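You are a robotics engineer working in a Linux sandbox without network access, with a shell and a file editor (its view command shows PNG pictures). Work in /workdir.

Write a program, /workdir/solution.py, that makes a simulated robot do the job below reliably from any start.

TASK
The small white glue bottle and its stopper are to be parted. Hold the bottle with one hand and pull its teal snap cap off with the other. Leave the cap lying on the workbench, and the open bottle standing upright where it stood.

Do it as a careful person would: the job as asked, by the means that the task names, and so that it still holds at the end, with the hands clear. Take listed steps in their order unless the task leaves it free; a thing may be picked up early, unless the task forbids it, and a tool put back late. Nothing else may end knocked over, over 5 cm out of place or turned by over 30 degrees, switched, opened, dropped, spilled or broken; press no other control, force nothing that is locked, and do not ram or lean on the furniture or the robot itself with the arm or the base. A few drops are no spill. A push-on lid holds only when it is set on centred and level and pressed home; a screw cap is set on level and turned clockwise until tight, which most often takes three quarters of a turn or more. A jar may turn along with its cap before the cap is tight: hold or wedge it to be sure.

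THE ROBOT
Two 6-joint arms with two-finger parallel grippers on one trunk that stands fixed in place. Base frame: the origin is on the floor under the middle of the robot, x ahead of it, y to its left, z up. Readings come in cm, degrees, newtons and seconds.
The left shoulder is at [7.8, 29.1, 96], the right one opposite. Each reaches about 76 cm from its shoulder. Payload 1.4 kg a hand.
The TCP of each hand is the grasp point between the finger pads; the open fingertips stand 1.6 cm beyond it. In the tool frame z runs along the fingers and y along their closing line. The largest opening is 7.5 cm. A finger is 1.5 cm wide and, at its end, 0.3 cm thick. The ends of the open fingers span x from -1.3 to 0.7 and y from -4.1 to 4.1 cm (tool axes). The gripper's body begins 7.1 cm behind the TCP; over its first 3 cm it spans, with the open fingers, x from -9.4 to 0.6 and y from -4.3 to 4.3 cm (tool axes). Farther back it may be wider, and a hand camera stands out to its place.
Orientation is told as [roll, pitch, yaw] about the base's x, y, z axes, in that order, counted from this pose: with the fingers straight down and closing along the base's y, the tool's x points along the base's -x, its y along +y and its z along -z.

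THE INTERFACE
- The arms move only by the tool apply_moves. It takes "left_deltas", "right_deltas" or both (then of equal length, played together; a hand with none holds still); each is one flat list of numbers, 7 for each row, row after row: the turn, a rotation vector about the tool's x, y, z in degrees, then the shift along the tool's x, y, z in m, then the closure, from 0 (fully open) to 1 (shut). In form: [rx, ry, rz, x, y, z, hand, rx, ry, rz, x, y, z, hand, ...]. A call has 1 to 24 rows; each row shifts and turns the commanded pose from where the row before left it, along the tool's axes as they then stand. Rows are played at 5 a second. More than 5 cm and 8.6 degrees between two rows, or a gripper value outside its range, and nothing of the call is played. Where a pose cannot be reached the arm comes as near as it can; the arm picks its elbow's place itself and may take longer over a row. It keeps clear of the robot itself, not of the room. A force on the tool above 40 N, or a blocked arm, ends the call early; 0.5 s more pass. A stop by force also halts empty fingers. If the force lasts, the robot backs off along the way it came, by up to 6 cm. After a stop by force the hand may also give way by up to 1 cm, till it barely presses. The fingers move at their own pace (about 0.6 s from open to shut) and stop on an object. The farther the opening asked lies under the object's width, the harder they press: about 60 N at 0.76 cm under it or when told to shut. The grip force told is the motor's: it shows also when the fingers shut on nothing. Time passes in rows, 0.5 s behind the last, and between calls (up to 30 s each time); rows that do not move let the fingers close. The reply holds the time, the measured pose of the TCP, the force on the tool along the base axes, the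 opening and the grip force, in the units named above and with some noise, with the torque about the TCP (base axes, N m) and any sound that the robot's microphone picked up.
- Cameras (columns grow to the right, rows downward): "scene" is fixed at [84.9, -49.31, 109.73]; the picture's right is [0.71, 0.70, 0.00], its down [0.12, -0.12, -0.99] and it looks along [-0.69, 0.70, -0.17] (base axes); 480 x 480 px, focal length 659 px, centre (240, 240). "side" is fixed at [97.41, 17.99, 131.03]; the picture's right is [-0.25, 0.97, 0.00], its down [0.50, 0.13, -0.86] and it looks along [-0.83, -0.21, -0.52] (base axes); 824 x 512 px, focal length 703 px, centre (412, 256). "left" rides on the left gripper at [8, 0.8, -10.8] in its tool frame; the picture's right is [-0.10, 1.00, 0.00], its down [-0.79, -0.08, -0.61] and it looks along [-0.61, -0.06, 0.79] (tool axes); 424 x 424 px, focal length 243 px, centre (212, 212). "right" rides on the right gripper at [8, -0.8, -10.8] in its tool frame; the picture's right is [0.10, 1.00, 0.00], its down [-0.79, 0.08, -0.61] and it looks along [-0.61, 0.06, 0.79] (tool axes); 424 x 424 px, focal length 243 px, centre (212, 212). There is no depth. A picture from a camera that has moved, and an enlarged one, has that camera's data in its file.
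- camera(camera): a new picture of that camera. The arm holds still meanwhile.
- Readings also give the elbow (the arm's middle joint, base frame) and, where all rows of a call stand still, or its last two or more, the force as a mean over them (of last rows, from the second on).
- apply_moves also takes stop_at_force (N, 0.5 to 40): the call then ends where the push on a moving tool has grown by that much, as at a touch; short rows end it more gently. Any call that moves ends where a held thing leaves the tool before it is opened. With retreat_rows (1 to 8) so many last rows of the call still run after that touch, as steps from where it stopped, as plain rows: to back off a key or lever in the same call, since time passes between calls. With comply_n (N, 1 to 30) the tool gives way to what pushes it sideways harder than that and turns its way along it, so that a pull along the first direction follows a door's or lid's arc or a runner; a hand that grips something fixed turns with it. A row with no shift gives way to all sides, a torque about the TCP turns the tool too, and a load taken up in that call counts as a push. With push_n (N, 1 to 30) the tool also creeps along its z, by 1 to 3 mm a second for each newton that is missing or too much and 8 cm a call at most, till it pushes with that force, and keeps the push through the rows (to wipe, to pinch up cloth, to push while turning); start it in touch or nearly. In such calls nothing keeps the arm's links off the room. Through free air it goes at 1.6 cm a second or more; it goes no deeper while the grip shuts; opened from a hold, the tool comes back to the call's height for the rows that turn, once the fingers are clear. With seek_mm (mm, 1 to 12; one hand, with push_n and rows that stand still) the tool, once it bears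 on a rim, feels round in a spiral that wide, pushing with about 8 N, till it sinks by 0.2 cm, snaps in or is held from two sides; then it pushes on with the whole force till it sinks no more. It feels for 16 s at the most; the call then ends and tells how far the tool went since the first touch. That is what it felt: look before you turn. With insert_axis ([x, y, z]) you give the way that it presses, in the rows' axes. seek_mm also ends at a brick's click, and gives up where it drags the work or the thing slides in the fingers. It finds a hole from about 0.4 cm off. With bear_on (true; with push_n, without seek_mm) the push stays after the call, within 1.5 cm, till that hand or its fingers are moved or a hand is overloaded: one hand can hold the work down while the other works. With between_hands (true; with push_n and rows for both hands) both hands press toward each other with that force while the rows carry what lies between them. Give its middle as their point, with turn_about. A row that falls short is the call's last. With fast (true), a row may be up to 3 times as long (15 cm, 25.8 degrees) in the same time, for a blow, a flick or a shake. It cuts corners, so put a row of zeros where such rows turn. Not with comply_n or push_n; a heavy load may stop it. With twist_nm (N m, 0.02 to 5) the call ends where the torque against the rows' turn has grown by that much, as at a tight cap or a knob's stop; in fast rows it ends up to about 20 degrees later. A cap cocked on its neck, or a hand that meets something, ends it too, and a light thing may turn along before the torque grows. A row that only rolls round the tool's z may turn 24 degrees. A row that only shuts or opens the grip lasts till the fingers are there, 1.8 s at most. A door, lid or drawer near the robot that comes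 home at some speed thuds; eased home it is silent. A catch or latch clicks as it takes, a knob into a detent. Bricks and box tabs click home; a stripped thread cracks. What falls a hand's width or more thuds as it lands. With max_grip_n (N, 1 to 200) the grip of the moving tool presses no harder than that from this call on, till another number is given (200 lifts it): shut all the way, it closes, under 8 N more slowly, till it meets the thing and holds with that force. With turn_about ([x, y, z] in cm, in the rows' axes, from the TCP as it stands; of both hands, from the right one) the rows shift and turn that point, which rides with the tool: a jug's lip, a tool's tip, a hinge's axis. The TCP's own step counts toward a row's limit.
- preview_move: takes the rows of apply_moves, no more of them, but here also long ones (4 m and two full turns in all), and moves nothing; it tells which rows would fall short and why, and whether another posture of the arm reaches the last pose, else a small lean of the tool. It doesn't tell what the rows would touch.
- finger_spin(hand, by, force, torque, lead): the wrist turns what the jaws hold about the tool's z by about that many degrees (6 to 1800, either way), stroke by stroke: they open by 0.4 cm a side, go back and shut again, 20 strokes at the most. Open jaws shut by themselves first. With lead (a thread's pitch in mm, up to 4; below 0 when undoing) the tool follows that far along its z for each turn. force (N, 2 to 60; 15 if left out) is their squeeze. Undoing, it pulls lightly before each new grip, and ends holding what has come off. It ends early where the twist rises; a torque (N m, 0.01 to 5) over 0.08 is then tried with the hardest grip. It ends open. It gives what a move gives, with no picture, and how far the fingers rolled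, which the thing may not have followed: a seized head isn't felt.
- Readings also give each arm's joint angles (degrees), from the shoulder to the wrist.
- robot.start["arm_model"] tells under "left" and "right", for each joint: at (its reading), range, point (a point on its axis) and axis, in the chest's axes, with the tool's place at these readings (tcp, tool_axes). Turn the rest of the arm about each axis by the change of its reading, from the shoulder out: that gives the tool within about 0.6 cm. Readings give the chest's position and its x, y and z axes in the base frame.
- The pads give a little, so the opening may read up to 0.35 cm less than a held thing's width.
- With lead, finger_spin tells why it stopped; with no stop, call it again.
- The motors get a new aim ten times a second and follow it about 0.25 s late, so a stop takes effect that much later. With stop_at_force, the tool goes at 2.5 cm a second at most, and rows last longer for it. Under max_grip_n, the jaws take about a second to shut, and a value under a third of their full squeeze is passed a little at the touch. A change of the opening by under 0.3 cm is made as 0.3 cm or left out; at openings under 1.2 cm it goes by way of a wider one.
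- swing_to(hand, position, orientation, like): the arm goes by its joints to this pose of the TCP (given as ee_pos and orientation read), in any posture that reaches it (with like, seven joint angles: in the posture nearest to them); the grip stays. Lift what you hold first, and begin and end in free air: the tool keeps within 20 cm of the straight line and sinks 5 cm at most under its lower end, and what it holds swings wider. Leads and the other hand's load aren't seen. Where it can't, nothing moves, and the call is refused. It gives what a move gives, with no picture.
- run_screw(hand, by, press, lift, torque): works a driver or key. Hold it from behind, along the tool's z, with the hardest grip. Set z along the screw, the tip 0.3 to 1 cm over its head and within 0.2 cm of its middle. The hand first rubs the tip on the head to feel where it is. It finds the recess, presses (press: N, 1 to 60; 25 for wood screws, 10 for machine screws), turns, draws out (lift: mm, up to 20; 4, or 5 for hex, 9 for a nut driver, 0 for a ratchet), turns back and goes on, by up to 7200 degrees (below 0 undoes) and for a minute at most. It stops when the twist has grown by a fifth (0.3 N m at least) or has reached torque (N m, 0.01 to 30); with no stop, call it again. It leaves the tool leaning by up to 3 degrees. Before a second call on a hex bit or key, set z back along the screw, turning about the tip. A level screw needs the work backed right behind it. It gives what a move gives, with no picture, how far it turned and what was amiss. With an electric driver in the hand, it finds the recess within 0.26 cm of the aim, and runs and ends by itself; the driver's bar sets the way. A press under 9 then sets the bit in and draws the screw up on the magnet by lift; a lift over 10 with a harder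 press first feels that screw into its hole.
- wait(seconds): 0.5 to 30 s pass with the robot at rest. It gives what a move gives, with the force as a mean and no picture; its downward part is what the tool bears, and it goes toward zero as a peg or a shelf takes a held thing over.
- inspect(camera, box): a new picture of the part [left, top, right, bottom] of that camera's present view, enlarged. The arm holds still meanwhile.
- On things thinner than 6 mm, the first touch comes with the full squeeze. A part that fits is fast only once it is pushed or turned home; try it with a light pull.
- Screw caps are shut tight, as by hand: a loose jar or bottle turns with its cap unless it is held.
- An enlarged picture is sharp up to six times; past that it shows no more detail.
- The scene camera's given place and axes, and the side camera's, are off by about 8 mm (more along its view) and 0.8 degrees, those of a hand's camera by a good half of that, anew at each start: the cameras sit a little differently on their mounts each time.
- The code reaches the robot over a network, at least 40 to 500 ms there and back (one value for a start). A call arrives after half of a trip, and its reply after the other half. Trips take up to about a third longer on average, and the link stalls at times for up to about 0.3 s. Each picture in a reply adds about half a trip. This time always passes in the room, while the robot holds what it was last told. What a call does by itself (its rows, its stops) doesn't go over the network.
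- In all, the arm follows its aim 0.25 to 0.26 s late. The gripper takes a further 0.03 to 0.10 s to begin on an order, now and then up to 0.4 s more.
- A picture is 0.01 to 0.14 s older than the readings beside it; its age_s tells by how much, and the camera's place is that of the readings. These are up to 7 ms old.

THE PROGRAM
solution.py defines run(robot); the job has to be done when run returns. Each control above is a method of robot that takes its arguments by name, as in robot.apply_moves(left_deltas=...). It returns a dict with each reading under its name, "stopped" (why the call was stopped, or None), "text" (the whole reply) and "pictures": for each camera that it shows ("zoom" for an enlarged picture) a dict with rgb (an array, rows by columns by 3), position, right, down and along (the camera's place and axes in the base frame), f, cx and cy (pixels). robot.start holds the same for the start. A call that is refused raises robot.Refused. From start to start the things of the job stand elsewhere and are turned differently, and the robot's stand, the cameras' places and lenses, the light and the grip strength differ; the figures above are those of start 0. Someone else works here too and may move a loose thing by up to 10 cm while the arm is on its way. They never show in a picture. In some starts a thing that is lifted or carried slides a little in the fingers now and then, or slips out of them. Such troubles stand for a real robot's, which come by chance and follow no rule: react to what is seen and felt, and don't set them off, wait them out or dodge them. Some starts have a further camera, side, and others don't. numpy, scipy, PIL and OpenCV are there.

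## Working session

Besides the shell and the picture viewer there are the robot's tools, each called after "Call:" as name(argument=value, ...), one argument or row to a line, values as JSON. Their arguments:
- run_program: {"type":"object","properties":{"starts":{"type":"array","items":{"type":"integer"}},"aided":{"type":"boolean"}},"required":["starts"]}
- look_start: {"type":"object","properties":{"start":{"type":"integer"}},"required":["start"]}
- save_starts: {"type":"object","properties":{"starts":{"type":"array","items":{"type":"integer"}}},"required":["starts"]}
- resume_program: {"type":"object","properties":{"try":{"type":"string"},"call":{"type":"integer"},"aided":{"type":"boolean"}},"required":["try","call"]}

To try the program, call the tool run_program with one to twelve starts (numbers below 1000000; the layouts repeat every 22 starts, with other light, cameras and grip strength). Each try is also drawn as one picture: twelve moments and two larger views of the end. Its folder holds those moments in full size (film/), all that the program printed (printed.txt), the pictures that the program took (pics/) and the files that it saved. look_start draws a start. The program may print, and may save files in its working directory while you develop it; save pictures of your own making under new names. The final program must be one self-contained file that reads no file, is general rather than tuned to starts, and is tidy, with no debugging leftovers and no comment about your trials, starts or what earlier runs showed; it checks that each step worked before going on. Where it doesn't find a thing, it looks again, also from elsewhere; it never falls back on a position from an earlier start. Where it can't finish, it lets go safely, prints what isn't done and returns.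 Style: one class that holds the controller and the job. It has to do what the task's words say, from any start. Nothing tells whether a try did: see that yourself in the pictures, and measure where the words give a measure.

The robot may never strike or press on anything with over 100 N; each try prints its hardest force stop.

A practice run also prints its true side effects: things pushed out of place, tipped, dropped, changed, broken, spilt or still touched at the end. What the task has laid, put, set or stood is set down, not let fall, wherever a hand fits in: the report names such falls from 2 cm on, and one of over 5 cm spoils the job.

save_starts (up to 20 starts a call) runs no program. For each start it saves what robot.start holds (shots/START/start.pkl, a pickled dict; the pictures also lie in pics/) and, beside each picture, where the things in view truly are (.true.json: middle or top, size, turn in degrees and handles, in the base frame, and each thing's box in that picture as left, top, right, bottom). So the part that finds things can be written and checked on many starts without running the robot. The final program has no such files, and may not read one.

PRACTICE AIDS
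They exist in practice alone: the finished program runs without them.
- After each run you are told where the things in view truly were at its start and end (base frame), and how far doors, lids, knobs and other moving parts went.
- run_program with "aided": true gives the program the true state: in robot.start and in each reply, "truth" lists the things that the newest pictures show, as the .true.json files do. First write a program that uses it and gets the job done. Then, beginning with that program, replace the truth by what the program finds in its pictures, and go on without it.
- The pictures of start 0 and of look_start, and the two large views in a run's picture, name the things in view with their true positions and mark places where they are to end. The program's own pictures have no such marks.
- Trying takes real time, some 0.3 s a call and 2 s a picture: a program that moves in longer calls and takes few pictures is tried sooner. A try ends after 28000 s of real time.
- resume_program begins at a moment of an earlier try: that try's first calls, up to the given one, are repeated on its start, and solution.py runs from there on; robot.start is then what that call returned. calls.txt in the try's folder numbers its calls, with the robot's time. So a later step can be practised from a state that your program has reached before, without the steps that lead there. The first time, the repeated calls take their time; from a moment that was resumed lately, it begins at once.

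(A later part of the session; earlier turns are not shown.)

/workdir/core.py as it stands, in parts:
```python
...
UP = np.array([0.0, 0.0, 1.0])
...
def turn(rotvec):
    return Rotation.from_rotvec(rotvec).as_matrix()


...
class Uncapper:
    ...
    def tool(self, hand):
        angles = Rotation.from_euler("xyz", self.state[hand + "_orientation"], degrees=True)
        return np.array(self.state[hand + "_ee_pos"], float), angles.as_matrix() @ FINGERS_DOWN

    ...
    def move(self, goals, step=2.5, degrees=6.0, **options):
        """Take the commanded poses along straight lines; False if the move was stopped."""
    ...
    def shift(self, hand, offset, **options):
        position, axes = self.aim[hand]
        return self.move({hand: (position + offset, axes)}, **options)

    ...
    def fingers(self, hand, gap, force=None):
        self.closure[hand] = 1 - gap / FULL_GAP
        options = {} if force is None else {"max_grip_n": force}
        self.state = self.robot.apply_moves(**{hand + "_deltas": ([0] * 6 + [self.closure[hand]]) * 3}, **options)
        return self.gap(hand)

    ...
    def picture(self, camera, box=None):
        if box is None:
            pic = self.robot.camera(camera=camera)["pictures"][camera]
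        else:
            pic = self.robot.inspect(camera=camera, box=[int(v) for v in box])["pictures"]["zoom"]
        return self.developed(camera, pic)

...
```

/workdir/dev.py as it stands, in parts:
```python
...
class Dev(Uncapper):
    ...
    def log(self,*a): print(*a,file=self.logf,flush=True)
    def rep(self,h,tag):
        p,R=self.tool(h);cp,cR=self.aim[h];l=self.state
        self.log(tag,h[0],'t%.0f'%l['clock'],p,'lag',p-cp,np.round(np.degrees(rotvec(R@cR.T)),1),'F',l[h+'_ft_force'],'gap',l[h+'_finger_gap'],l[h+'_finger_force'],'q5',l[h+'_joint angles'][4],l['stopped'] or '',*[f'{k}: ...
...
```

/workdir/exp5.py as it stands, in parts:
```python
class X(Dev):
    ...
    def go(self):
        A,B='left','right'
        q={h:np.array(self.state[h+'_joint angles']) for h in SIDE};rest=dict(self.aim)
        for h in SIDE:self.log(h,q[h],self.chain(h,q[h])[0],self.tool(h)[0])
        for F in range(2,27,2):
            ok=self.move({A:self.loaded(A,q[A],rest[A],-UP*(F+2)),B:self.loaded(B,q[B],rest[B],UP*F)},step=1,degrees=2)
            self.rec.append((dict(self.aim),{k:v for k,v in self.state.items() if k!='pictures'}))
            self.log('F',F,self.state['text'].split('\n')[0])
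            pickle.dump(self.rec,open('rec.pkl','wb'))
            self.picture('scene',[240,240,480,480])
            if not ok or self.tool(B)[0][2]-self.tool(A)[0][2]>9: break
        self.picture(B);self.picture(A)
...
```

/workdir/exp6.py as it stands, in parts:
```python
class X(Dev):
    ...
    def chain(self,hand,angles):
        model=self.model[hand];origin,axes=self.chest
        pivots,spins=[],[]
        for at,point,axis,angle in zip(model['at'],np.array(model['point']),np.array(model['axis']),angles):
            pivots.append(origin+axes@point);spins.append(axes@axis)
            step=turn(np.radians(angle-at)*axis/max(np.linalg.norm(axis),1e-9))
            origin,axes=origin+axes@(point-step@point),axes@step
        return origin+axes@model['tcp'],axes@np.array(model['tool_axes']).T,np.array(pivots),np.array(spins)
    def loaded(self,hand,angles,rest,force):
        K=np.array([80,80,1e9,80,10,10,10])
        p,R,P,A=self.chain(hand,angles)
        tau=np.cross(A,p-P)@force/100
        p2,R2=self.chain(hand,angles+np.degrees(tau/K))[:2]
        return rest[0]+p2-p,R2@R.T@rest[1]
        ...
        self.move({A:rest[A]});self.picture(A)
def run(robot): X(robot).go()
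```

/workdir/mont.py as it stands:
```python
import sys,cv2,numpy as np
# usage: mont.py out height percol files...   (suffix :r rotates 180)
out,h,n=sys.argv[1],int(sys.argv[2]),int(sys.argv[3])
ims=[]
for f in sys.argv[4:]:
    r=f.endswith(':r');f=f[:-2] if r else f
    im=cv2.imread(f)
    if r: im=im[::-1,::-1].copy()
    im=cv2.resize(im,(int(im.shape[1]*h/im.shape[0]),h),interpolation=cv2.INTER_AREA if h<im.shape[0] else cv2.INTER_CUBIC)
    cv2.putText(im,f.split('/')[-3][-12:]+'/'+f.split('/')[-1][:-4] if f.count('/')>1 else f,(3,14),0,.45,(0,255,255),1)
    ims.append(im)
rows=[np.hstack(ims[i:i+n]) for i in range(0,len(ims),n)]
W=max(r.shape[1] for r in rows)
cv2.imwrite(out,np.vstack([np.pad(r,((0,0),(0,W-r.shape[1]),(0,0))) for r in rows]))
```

```bash
cd /workdir && cat runs/009_start0/log.txt; ls runs/009_start0/pics | grep png
```

```text
left [ 28.8  60.2   0.  111.1 -83.7  78.8  -1.6] [55.73 -0.88 82.4 ] [55.7  -0.88 82.41]
right [ 22.5  42.9   0.   94.9 -17.3  52.7 -21.2] [55.66  0.12 86.71] [55.64  0.12 86.75]
fingers r t50 [55.65  0.12 86.75] lag [0.02 0.06 0.5 ] [ 0.1 -0.6 -0. ] F [-3.5, -1.4, 1.5] gap 1.22 21.7 q5 -17.3 
mv l t52 [55.61 -0.92 82.18] lag [ 1.22 -0.65  4.64] [-4.2 -7.3  0. ] F [-1.0, 0.3, 4.7] gap 2.61 23.2 q5 -83.5 
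mv r t52 [55.71  0.07 86.8 ] lag [-0.58 -0.4  -1.18] [-1.3  2.4 -0.6] F [-1.9, -1.6, -1.2] gap 1.22 21.6 q5 -17.1 
F 2 clock: 52.0
mv l t54 [55.6  -0.92 82.09] lag [ 1.99 -1.08  6.68] [ -6.1 -10.7   0.1] F [-2.2, 0.8, 6.6] gap 2.61 22.8 q5 -83.4 
mv r t54 [55.75  0.1  86.89] lag [-1.14 -0.76 -2.85] [-2.7  5.1 -1. ] F [-2.5, -0.7, -3.0] gap 1.22 21.4 q5 -17.2 
F 4 clock: 53.6
mv l t55 [55.59 -0.98 81.96] lag [ 2.87 -1.62  8.62] [ -8. -14.  -0.] F [-1.9, 1.8, 9.2] gap 2.61 22.5 q5 -83.2 
mv r t55 [55.78  0.16 86.98] lag [-1.63 -1.05 -4.56] [-4.1  7.9 -1.5] F [-0.7, -0.6, -4.5] gap 1.22 21.3 q5 -17.3 
F 6 clock: 55.2
mv l t57 [55.63 -0.97 81.75] lag [ 3.91 -2.15 10.43] [ -9.7 -17.1   0. ] F [0.3, 0.6, 9.2] gap 2.61 22.0 q5 -82.6 
mv r t57 [55.88  0.08 87.03] lag [-1.99 -1.45 -6.34] [-5.4 10.6 -2.2] F [-1.1, -2.6, -5.9] gap 1.22 21.7 q5 -17.5 
F 8 clock: 56.8
mv l t58 [55.57 -0.97 81.66] lag [ 4.94 -2.75 12.3 ] [-11.6 -20.4  -0. ] F [-0.1, 0.4, 11.5] gap 2.61 22.7 q5 -82.5 
mv r t58 [55.96  0.04 87.13] lag [-2.29 -1.78 -8.1 ] [-6.7 13.5 -2.7] F [-3.0, -2.1, -9.3] gap 1.22 22.4 q5 -17.5 
F 10 clock: 58.4
mv l t60 [55.72 -0.72 81.43] lag [ 6.28 -3.14 13.95] [-13.3 -23.6   0.7] F [-0.5, 2.1, 15.0] gap 2.61 22.6 q5 -82.1  heard:pop
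mv r t60 [58.44  1.86 96.29] lag [-0.12 -0.22 -0.82] [-0.6  1.6 -0.6] F [-1.7, -1.1, -0.7] gap 1.22 21.2 q5 -27.8  heard:pop
F 12 clock: 59.9
clock: 59.9
left_ee_pos: [55.72, -0.72, 81.43]
left_orientation: [119.2, -88.7, -158.7]
left_ft_force: [-0.5, 2.1, 15.0]
left_torque: [-0.02, 0.15, -0.1]
left_finger_gap: 2.61
left_finger_force: 22.6
left_joint angles: [28.7, 60.7, 0.0, 110.8, -82.1, 79.2, -1.0]
left_elbow: [27.89, 18.01, 108.9]
right_ee_pos: [58.44, 1.86, 96.29]
right_orientation: [-50.4, -74.1, 114.6]
right_ft_force: [-1.7, -1.1, -0.7]
right_torque: [-0.05, 0.09, -0.11]
right_finger_gap: 1.22
right_finger_force: 21.2
right_joint angles: [22.4, 38.7, 0.0, 92.2, -27.8, 50.1, -20.9]
right_elbow: [23.12, -23.01, 116.62]
left joints allow a turn about the tool's z of: [110.0, -120.0]
right joints allow a turn about the tool's z of: [140.0, -90.0]
chest position: [-0.02, 0.02, 96.0]
chest axes: [[1.0, 0.0, 0.0003], [0.0, 1.0, 0.0], [-0.0003, 0.0, 1.0]]
heard: pop
wait l t62 [55.72 -0.73 81.43] lag [ 6.28 -3.15 13.95] [-13.3 -23.6   0.7] F [-0.1, 1.8, 13.7] gap 2.61 22.3 q5 -82.1 
wait r t62 [58.45  1.87 96.3 ] lag [-0.11 -0.21 -0.81] [-0.6  1.5 -0.6] F [-1.6, -1.8, -0.3] gap 1.22 21.8 q5 -27.8 
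mv l t63 [55.72 -0.73 81.43] lag [ 6.28 -3.15 13.95] [-13.3 -23.6   0.7] F [0.6, 1.7, 13.3] gap 2.61 22.4 q5 -82.1 
mv r t63 [58.45  1.88 96.31] lag [-0.11 -0.2  -0.8 ] [-0.6  1.5 -0.7] F [-1.5, -0.8, -1.2] gap 1.22 21.5 q5 -27.8 
mv l t67 [55.92 -0.63 82.05] lag [ 2.31 -0.79  6.64] [ -6.  -10.7   0.9] F [0.6, 0.6, 7.9] gap 2.61 22.7 q5 -83.2 
F 6 clock: 66.7
mv l t70 [55.81 -0.69 81.72] lag [ 4.09 -1.87 10.4 ] [ -9.6 -17.2   0.8] F [-2.0, 1.8, 11.3] gap 2.61 22.7 q5 -82.6 
F 10 clock: 69.5
mv l t72 [55.74 -0.71 81.49] lag [ 6.3  -3.13 14.01] [-13.3 -23.8   0.8] F [-2.0, 1.5, 15.0] gap 2.61 22.7 q5 -82.4 
F 14 clock: 71.5
mv l t74 [55.54 -0.68 81.08] lag [ 8.75 -4.55 17.1 ] [-17.  -30.2   0.6] F [-3.9, 3.1, 19.3] gap 2.61 22.3 q5 -82.0 
F 18 clock: 74.4
mv l t77 [55.73 -0.46 83.07] lag [0. 0. 0.] [0. 0. 0.] F [-2.7, 2.4, 6.4] gap 2.61 22.7 q5 -86.9 stopped in row 6 (left hand): the arm was blocked; the commanded pose is now the measured one
clock: 76.8
F 22 clock: 76.8
wait l t80 [55.56 -0.46 81.52] lag [-0.17  0.   -1.55] [ 1.7  3.1 -0.1] F [-3.3, 2.9, 2.5] gap 2.63 23.3 q5 -83.3 
mv l t81 [55.83 -1.15 81.49] lag [ 0.19 -0.21 -0.43] [0.3 1.4 0.1] F [-0.9, 1.2, 1.3] gap 2.63 23.0 q5 -81.1 
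052_zoom.png
064_left.png
065_right.png
068_zoom.png
069_left.png
072_zoom.png
074_left.png
078_zoom.png
079_left.png
082_left.png
```

```bash
cd /workdir && P=runs/009_start0/pics; python mont.py pics/a.png 400 4 runs/007_start0/pics/032_zoom.png:r $P/064_left.png:r $P/074_left.png:r $P/082_left.png:r $P/052_zoom.png $P/068_zoom.png $P/072_zoom.png $P/078_zoom.png runs/007_start0/pics/046_side.png runs/007_start0/pics/050_zoom.png:r $P/065_right.png:r
```

```text
(no output)
```

View /workdir/pics/a.png

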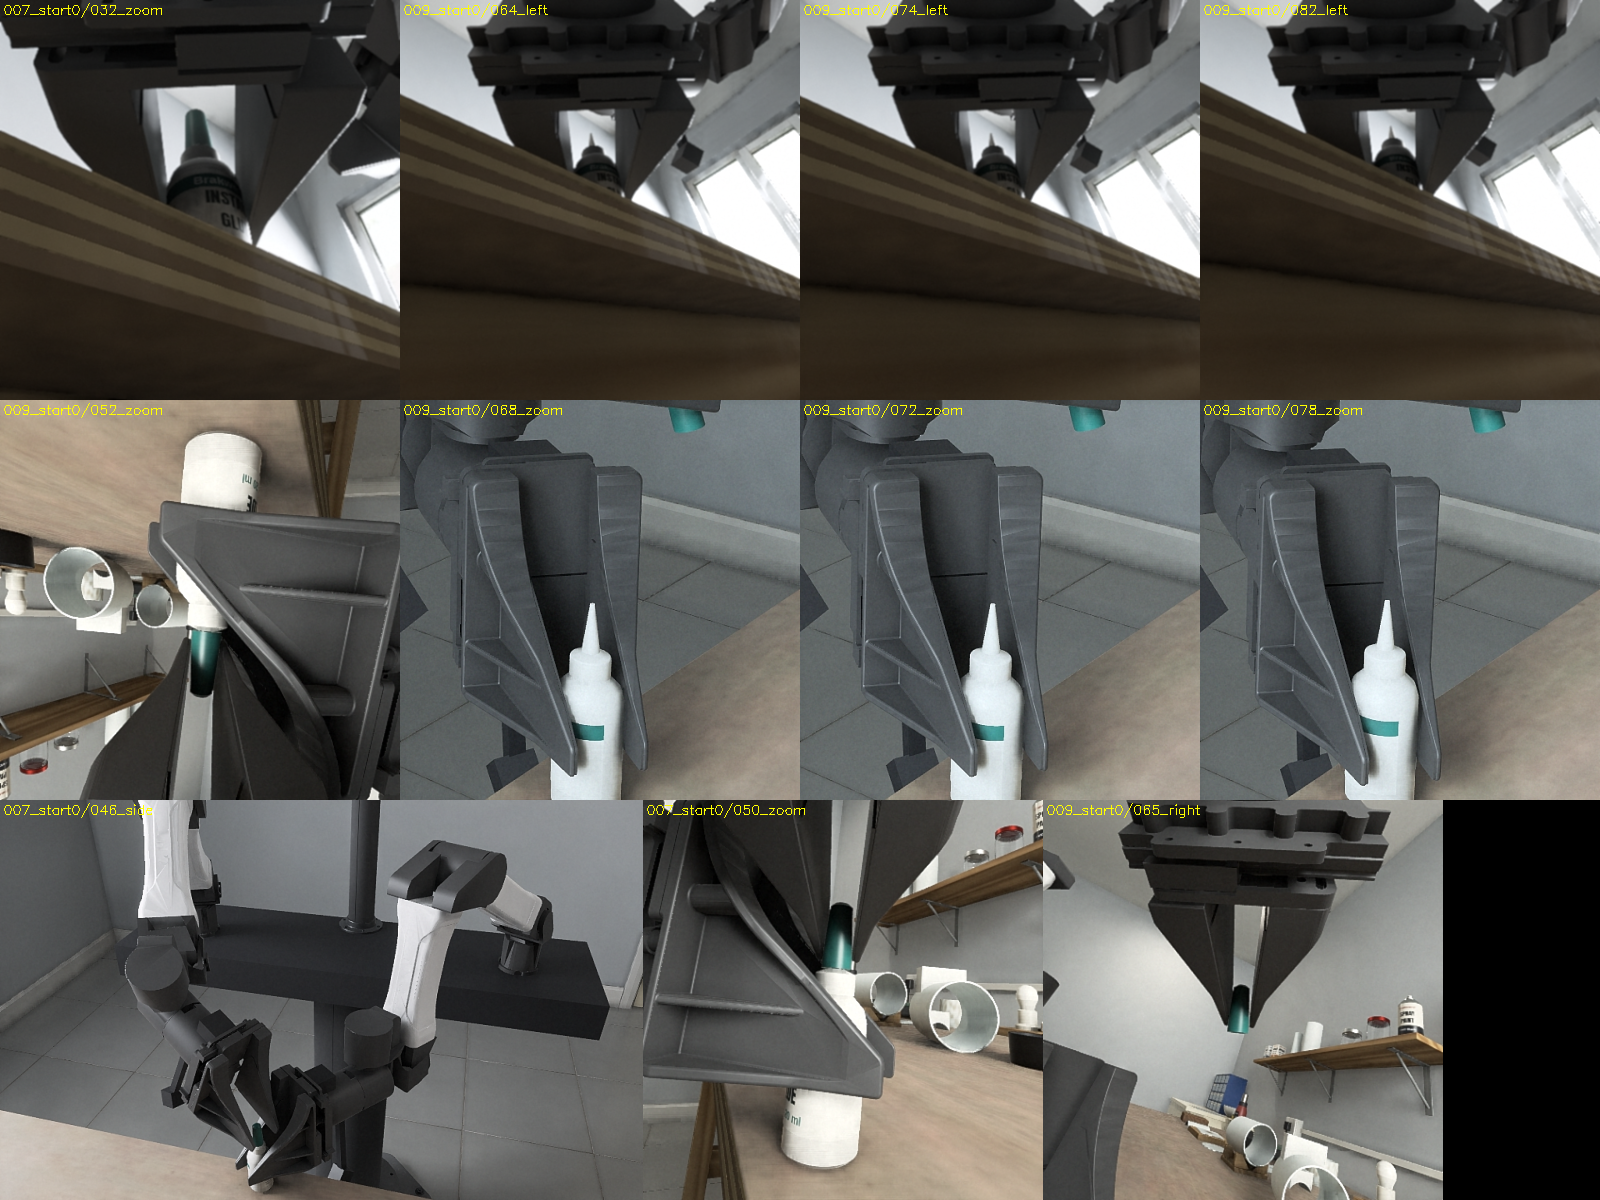

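```bash
cd /workdir && python - <<'E'
s=open('exp5.py').read()
i=s.index("        for F in range(2,27,2):");j=s.index("def run(robot)")
s=s[:i]+'''        import sys;sys.path.insert(0,'/workdir')
        self.fingers(A,0,40);self.fingers(A,0,40)
        self.fingers(B,3.4);self.shift(B,UP*6)
        for F in [6,12,16]+list(np.arange(17,30,.5)):
            g=self.loaded(A,q[A],rest[A],-UP*F)
            ok=self.move({A:g},step=1,degrees=2)
            p,R,P,Ax=self.chain(A,q[A]);qc=q[A]+np.degrees(np.cross(Ax,p-P)@(-UP*F)/100/np.array([80,80,1e9,80,10,10,10]))
            self.log('F',F,'qlag',qc-self.state[A+'_joint angles'],'|lag|',np.linalg.norm(g[0]-self.tool(A)[0]))
            if not ok:break
        self.state=self.robot.wait(seconds=1);self.rep(A,'wait')
        self.move({A:rest[A]})
        for k in range(3):
            try:
                self.state=self.robot.apply_moves(left_deltas=([0]*6+[1])*20,push_n=28,insert_axis=list(self.tool(A)[1].T@-UP),bear_on=True)
                self.rep(A,'push');self.log(self.state['text'].split('\\n')[0],self.state['text'].split('\\n')[-1])
            except self.robot.Refused as e: self.log('refused',e);break
        self.picture('scene',[300,300,480,480])
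'''+s[j:]
open('exp6.py','w').write(s)
E
cat core.py dev.py exp6.py > solution.py
```

```text
(no output)
```

Call:
resume_program(
  try="007_start0",
  call=42,
)

```text
start 0: the program ran to its end; ended at 81 s after 21 calls; force stops 1, the hardest at 43 N; side effects: glue is still touched; picture: runs/010_start0/film.png
truly, at the start (base frame, cm): instant glue bottle middle [55.8, 0.0, 82.3], turned -90.0 degrees; glue cap middle [55.8, 0.0, 86.0], turned -90.0 degrees
truly, at the end (base frame, cm): instant glue bottle middle [56.8, -1.1, 82.4], turned -84.0 degrees; glue cap middle [56.7, -1.3, 86.1], turned -84.0 degrees; small powder cup middle [86.0, 12.8, 79.6], turned -90.0 degrees; pipe lamp body middle [84.6, 25.9, 83.6], turned -114.0 degrees
```

```bash
cd /workdir && cat runs/010_start0/log.txt
```

```text
left [ 28.8  60.2   0.  111.1 -83.7  78.8  -1.6] [55.73 -0.88 82.4 ] [55.7  -0.88 82.41]
right [ 22.5  42.9   0.   94.9 -17.3  52.7 -21.2] [55.66  0.12 86.71] [55.64  0.12 86.75]
fingers l t50 [55.7  -0.89 82.41] lag [0.06 0.05 0.49] [-0.3 -0.6  0.1] F [-2.4, 1.0, 1.8] gap 2.59 34.4 q5 -83.7 
fingers l t51 [55.71 -0.89 82.41] lag [0.07 0.05 0.49] [-0.3 -0.6 -0. ] F [-1.6, 1.2, 1.5] gap 2.59 34.7 q5 -83.7 
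fingers r t53 [55.67  0.11 86.78] lag [0.04 0.05 0.53] [ 0.1 -0.6  0. ] F [-0.5, -0.6, 0.0] gap 3.44 0.0 q5 -17.3 
mv r t55 [55.5   0.06 91.21] lag [-0.13 -0.   -1.04] [-0.4  0.6 -0. ] F [-1.1, 0.1, -3.0] gap 3.44 0.0 q5 -7.4 
mv l t57 [55.6  -0.99 82.09] lag [ 1.99 -1.15  6.68] [ -6.2 -10.7  -0. ] F [-0.3, 1.6, 6.2] gap 2.59 35.0 q5 -83.4 
F 6 qlag [-0.1   2.23  0.    1.44  7.92 -0.14 -0.25] |lag| 7.0611425683857645
mv l t60 [55.46 -1.03 81.61] lag [ 4.83 -2.81 12.25] [-11.9 -20.3   0.1] F [-1.0, 1.5, 14.1] gap 2.59 34.0 q5 -82.8 
F 12 qlag [-0.2   4.45  0.    2.98 15.54 -0.19 -0.59] |lag| 13.461291313390412
mv l t62 [55.34 -0.95 81.26] lag [ 7.18 -4.07 15.57] [-15.6 -26.5   0.2] F [-2.3, 1.8, 16.0] gap 2.59 34.4 q5 -82.3 
F 16 qlag [-0.1   5.97  0.    3.74 20.52 -0.02 -0.96] |lag| 17.62544666141684
mv l t63 [55.31 -0.97 81.2 ] lag [ 7.82 -4.46 16.38] [-16.5 -28.2   0.2] F [-3.2, 1.4, 16.9] gap 2.59 35.7 q5 -82.3 
F 17.0 qlag [-0.2   6.37  0.    3.88 21.89 -0.03 -0.95] |lag| 18.691115358103797
mv l t64 [55.3  -1.02 81.18] lag [ 8.16 -4.7  16.78] [-17.  -29.    0.1] F [-3.7, 3.2, 17.5] gap 2.59 34.9 q5 -82.2 
F 17.5 qlag [-0.2   6.48  0.    4.1  22.47 -0.03 -0.94] |lag| 19.243003353966436
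mv l t66 [55.26 -1.05 81.12] lag [ 8.47 -4.92 17.14] [-17.5 -29.8   0. ] F [-2.9, 2.4, 17.9] gap 2.59 35.1 q5 -82.1 
F 18.0 qlag [-0.2   6.68  0.    4.23 23.06 -0.03 -0.94] |lag| 19.741577252010032
mv l t67 [55.31 -0.97 81.09] lag [ 8.87 -5.03 17.53] [-17.9 -30.7   0.1] F [-3.4, 1.1, 19.6] gap 2.59 35.2 q5 -82.0 
F 18.5 qlag [-0.1   6.88  0.    4.45 23.64  0.06 -0.94] |lag| 20.276706765825978
mv l t68 [55.3  -0.97 81.06] lag [ 9.22 -5.23 17.9 ] [-18.4 -31.6   0.2] F [-1.9, 1.3, 19.0] gap 2.59 34.9 q5 -82.1 
F 19.0 qlag [-0.2   6.98  0.    4.57 24.43 -0.04 -0.93] |lag| 20.80461882843747
mv l t69 [55.34 -0.95 81.01] lag [ 9.62 -5.4  18.25] [-18.9 -32.5   0.2] F [-3.9, 2.4, 21.3] gap 2.59 35.2 q5 -82.1 
F 19.5 qlag [-0.1   7.08  0.    4.69 25.11  0.05 -0.93] |lag| 21.331625917707687
mv l t70 [55.34 -0.96 80.98] lag [ 9.99 -5.62 18.62] [-19.4 -33.3   0.2] F [-4.2, 3.2, 22.2] gap 2.59 34.6 q5 -82.1 
F 20.0 qlag [-0.1   7.29  0.    4.91 25.8   0.05 -0.92] |lag| 21.864525855139128
mv l t72 [55.57 -0.89 83.01] lag [0. 0. 0.] [0. 0. 0.] F [-1.5, 1.9, 2.7] gap 2.59 34.9 q5 -86.0 stopped in row 2 (left hand): the arm was blocked; the commanded pose is now the measured one
clock: 72.0
F 20.5 qlag [ 0.    8.19  0.    4.53 30.38 -0.15 -0.72] |lag| 24.247135453241604
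wait l t74 [55.53 -0.89 82.35] lag [-0.04  0.   -0.66] [0.8 1.4 0.1] F [-3.2, 2.4, 2.6] gap 2.59 34.5 q5 -84.3 
mv l t75 [55.8  -1.15 82.3 ] lag [ 0.16 -0.21  0.38] [-0.7 -0.   0.1] F [-1.3, 3.1, 1.5] gap 2.59 34.8 q5 -82.9 
push l t79 [56.64 -1.42 80.92] lag [ 1.   -0.48 -1.  ] [-2.1 -7.   0. ] F [3.6, -2.2, -4.2] gap 2.63 32.9 q5 -92.0 stopped in row 15 (left hand): the force on the tool passed its limit at 43 N (the readings are from after the stop); the commanded pose is now the measured one
clock: 78.6 stopped in row 15 (left hand): the force on the tool passed its limit at 43 N (the readings are from after the stop); the commanded pose is now the measured one
push l t80 [56.6  -1.36 80.65] lag [ 0.96 -0.42 -1.27] [-1.8 -6.2  0. ] F [-2.2, 1.0, -0.9] gap 2.63 33.1 q5 -91.3 
clock: 79.6 stops so far: 2, the hardest at 43 N
push l t81 [56.6  -1.37 80.65] lag [ 0.96 -0.43 -1.27] [-1.8 -6.2 -0.1] F [-2.8, 1.0, -1.0] gap 2.63 32.7 q5 -91.3 
clock: 80.6 stops so far: 2, the hardest at 43 N
```

```bash
cd /workdir && python - <<'E'
s=open('exp5.py').read()
i=s.index("        for F in range(2,27,2):");j=s.index("def run(robot)")
s=s[:i]+'''        self.fingers(A,0,35);self.fingers(B,0,35)
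        def popped(): return self.tool(B)[0][2]-self.tool(A)[0][2]>9
        for F in (4,8):
            self.move({A:self.loaded(A,q[A],rest[A],-UP*(F+4)),B:self.loaded(B,q[B],rest[B],UP*F)},step=1,degrees=2)
        p,R=self.aim[B]
        for name,ax,ang in(('twist',UP,10),('rock y',R[:,1],8),('rock z',np.cross(UP,R[:,1]),10)):
            for sg in(1,-1,0):
                if popped():break
                self.log(name,sg)
                self.move({A:self.aim[A],B:(p,turn(ax*np.radians(ang*sg))@R)},step=1,degrees=2)
        for F in (16,19,22):
            if not self.move({A:self.loaded(A,q[A],rest[A],-UP*F),B:self.aim[B]},step=1,degrees=2):break
        self.state=self.robot.wait(seconds=1);self.rep(A,'wait');self.rep(B,'wait')
'''+s[j:]
open('exp6.py','w').write(s)
E
cat core.py dev.py exp6.py > solution.py
```

```text
(no output)
```

Call:
resume_program(
  try="007_start0",
  call=42,
)

```text
start 0: the program ran to its end; ended at 83 s after 16 calls; force stops 0; side effects: glue is still touched; glue/cap is still touched; picture: runs/011_start0/film.png
truly, at the start (base frame, cm): instant glue bottle middle [55.8, 0.0, 82.3], turned -90.0 degrees; glue cap middle [55.8, 0.0, 86.0], turned -90.0 degrees
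truly, at the end (base frame, cm): instant glue bottle middle [56.0, 0.4, 82.3], turned -88.0 degrees; glue cap middle [57.7, 1.3, 90.6], turned -92.0 degrees; small powder cup middle [86.0, 12.8, 79.6], turned -90.0 degrees; pipe lamp body middle [84.6, 25.9, 83.6], turned -114.0 degrees
```

```bash
cd /workdir && cat runs/011_start0/log.txt
```

```text
left [ 28.8  60.2   0.  111.1 -83.7  78.8  -1.6] [55.73 -0.88 82.4 ] [55.7  -0.88 82.41]
right [ 22.5  42.9   0.   94.9 -17.3  52.7 -21.2] [55.66  0.12 86.71] [55.64  0.12 86.75]
fingers l t50 [55.7  -0.89 82.41] lag [0.06 0.05 0.49] [-0.3 -0.6  0.1] F [-2.4, 1.0, 1.8] gap 2.59 34.4 q5 -83.7 
fingers r t51 [55.66  0.11 86.75] lag [0.03 0.05 0.5 ] [ 0.1 -0.6 -0. ] F [-3.6, -1.3, 1.8] gap 1.22 34.0 q5 -17.3 
mv l t54 [55.55 -0.97 81.92] lag [ 2.83 -1.61  8.58] [ -8.  -13.9  -0. ] F [-3.3, 2.3, 10.0] gap 2.59 34.7 q5 -83.2 
mv r t54 [55.71  0.18 86.88] lag [-1.18 -0.68 -2.86] [-2.8  5.  -1. ] F [-3.3, -1.4, -2.4] gap 1.22 33.8 q5 -17.4 
mv l t56 [55.54 -1.01 81.64] lag [ 4.91 -2.79 12.28] [-11.6 -20.4   0.1] F [-0.8, 0.3, 13.4] gap 2.59 35.3 q5 -82.6 
mv r t56 [55.84  0.15 87.03] lag [-2.03 -1.38 -6.34] [-5.4 10.5 -2.2] F [1.5, 0.8, -5.7] gap 1.22 33.8 q5 -17.7 
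twist 1
mv l t58 [55.55 -1.01 81.64] lag [ 4.92 -2.79 12.28] [-11.6 -20.4  -0. ] F [-0.8, 0.4, 13.1] gap 2.59 35.3 q5 -82.6 
mv r t58 [56.   -0.04 86.97] lag [-1.87 -1.57 -6.4 ] [-6.4 10.2 -3.6] F [-7.0, -2.1, -6.8] gap 1.22 34.0 q5 -9.5 
twist -1
mv l t61 [55.64 -0.92 81.64] lag [ 5.01 -2.7  12.28] [-11.8 -20.3   0.3] F [0.2, 0.1, 11.5] gap 2.59 35.0 q5 -82.5 
mv r t61 [55.9   0.32 87.08] lag [-1.97 -1.21 -6.29] [-4.1 10.7 -0.5] F [7.2, 1.9, -5.5] gap 1.22 33.4 q5 -23.3 
twist 0
mv l t63 [55.52 -1.08 81.66] lag [ 4.89 -2.86 12.3 ] [-11.8 -20.3  -0.1] F [-0.4, 0.7, 13.4] gap 2.59 34.6 q5 -82.5 
mv r t63 [55.81 -0.07 87.02] lag [-2.06 -1.6  -6.35] [-5.3 10.5 -2.9] F [-6.2, -1.1, -6.3] gap 1.22 33.8 q5 -18.6 
rock y 1
mv l t65 [55.41 -1.26 81.62] lag [ 4.78 -3.04 12.26] [-11.9 -20.2  -0.5] F [-0.2, -0.1, 12.4] gap 2.59 35.0 q5 -82.5 
mv r t65 [55.65 -0.14 87.06] lag [-2.22 -1.67 -6.31] [-4.9  9.7 -2. ] F [-4.4, -3.0, -8.7] gap 1.21 33.0 q5 -3.9 
rock y -1
mv l t68 [55.72 -0.82 81.63] lag [ 5.09 -2.6  12.27] [-11.7 -20.3   0.7] F [0.7, 1.0, 11.7] gap 2.59 35.0 q5 -82.5 
mv r t68 [56.09  0.3  87.04] lag [-1.78 -1.23 -6.33] [-5.6 11.4 -1.9] F [-3.8, -2.1, -2.6] gap 1.21 33.0 q5 -32.4 
rock y 0
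mv l t70 [55.73 -0.82 81.63] lag [ 5.1  -2.6  12.27] [-11.9 -20.3   0.7] F [0.2, 0.7, 11.9] gap 2.59 35.3 q5 -82.5 
mv r t70 [56.08  0.5  87.11] lag [-1.79 -1.03 -6.26] [-3.8  9.2 -1. ] F [0.1, -0.2, -9.4] gap 1.21 32.7 q5 -20.7 
rock z 1
mv l t72 [55.7  -0.84 81.66] lag [ 5.07 -2.62 12.3 ] [-11.7 -20.5   0.5] F [-0.9, 1.7, 12.9] gap 2.59 35.1 q5 -82.6 
mv r t72 [55.82  0.59 87.17] lag [-2.05 -0.94 -6.2 ] [-2.9 12.5 -1.2] F [6.4, 2.0, -7.0] gap 1.22 33.6 q5 -22.3 
rock z -1
mv l t75 [55.79 -0.66 81.63] lag [ 5.16 -2.44 12.27] [-11.8 -20.3   0.9] F [0.1, 1.2, 13.2] gap 2.59 35.1 q5 -82.5  heard:pop
mv r t75 [57.58  1.37 91.61] lag [-0.29 -0.16 -1.76] [-1.4  1.8 -0.2] F [1.9, -0.3, -1.6] gap 1.21 32.6 q5 -20.7  heard:pop
mv l t77 [55.66 -0.67 81.21] lag [ 7.5  -3.79 15.52] [-15.3 -26.6   0.8] F [-1.2, 1.2, 15.5] gap 2.59 34.9 q5 -81.9 
mv r t77 [57.59  1.39 91.64] lag [-0.28 -0.14 -1.73] [-1.3  1.7 -0.2] F [1.6, 0.3, -2.4] gap 1.21 32.6 q5 -20.7 
mv l t79 [55.58 -0.75 81.04] lag [ 9.5  -5.01 17.88] [-18.1 -31.6   0.8] F [-1.7, 1.7, 20.8] gap 2.59 35.0 q5 -81.6 
mv r t79 [57.63  1.36 91.68] lag [-0.24 -0.17 -1.69] [-1.3  1.7 -0.2] F [1.9, 0.5, -2.2] gap 1.21 32.6 q5 -20.7 
mv l t81 [55.81 -0.5  82.85] lag [0. 0. 0.] [0. 0. 0.] F [-3.5, 2.0, 5.2] gap 2.59 34.9 q5 -85.4 stopped in row 5 (left hand): the arm was blocked; the commanded pose is now the measured one
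mv r t81 [57.54  1.34 91.48] lag [0. 0. 0.] [0. 0. 0.] F [-0.1, 0.5, -0.6] gap 1.21 33.1 q5 -20.3 stopped in row 5 (left hand): the arm was blocked; the commanded pose is now the measured one
clock: 81.1
wait l t83 [55.83 -0.52 82.31] lag [ 0.02 -0.02 -0.54] [ 0.7  1.2 -0.1] F [-4.0, 2.9, 3.8] gap 2.59 34.8 q5 -83.9 
wait r t83 [57.55  1.34 91.49] lag [0.01 0.   0.01] [ 0.  0. -0.] F [0.2, -0.4, -0.5] gap 1.21 33.0 q5 -20.3 
```

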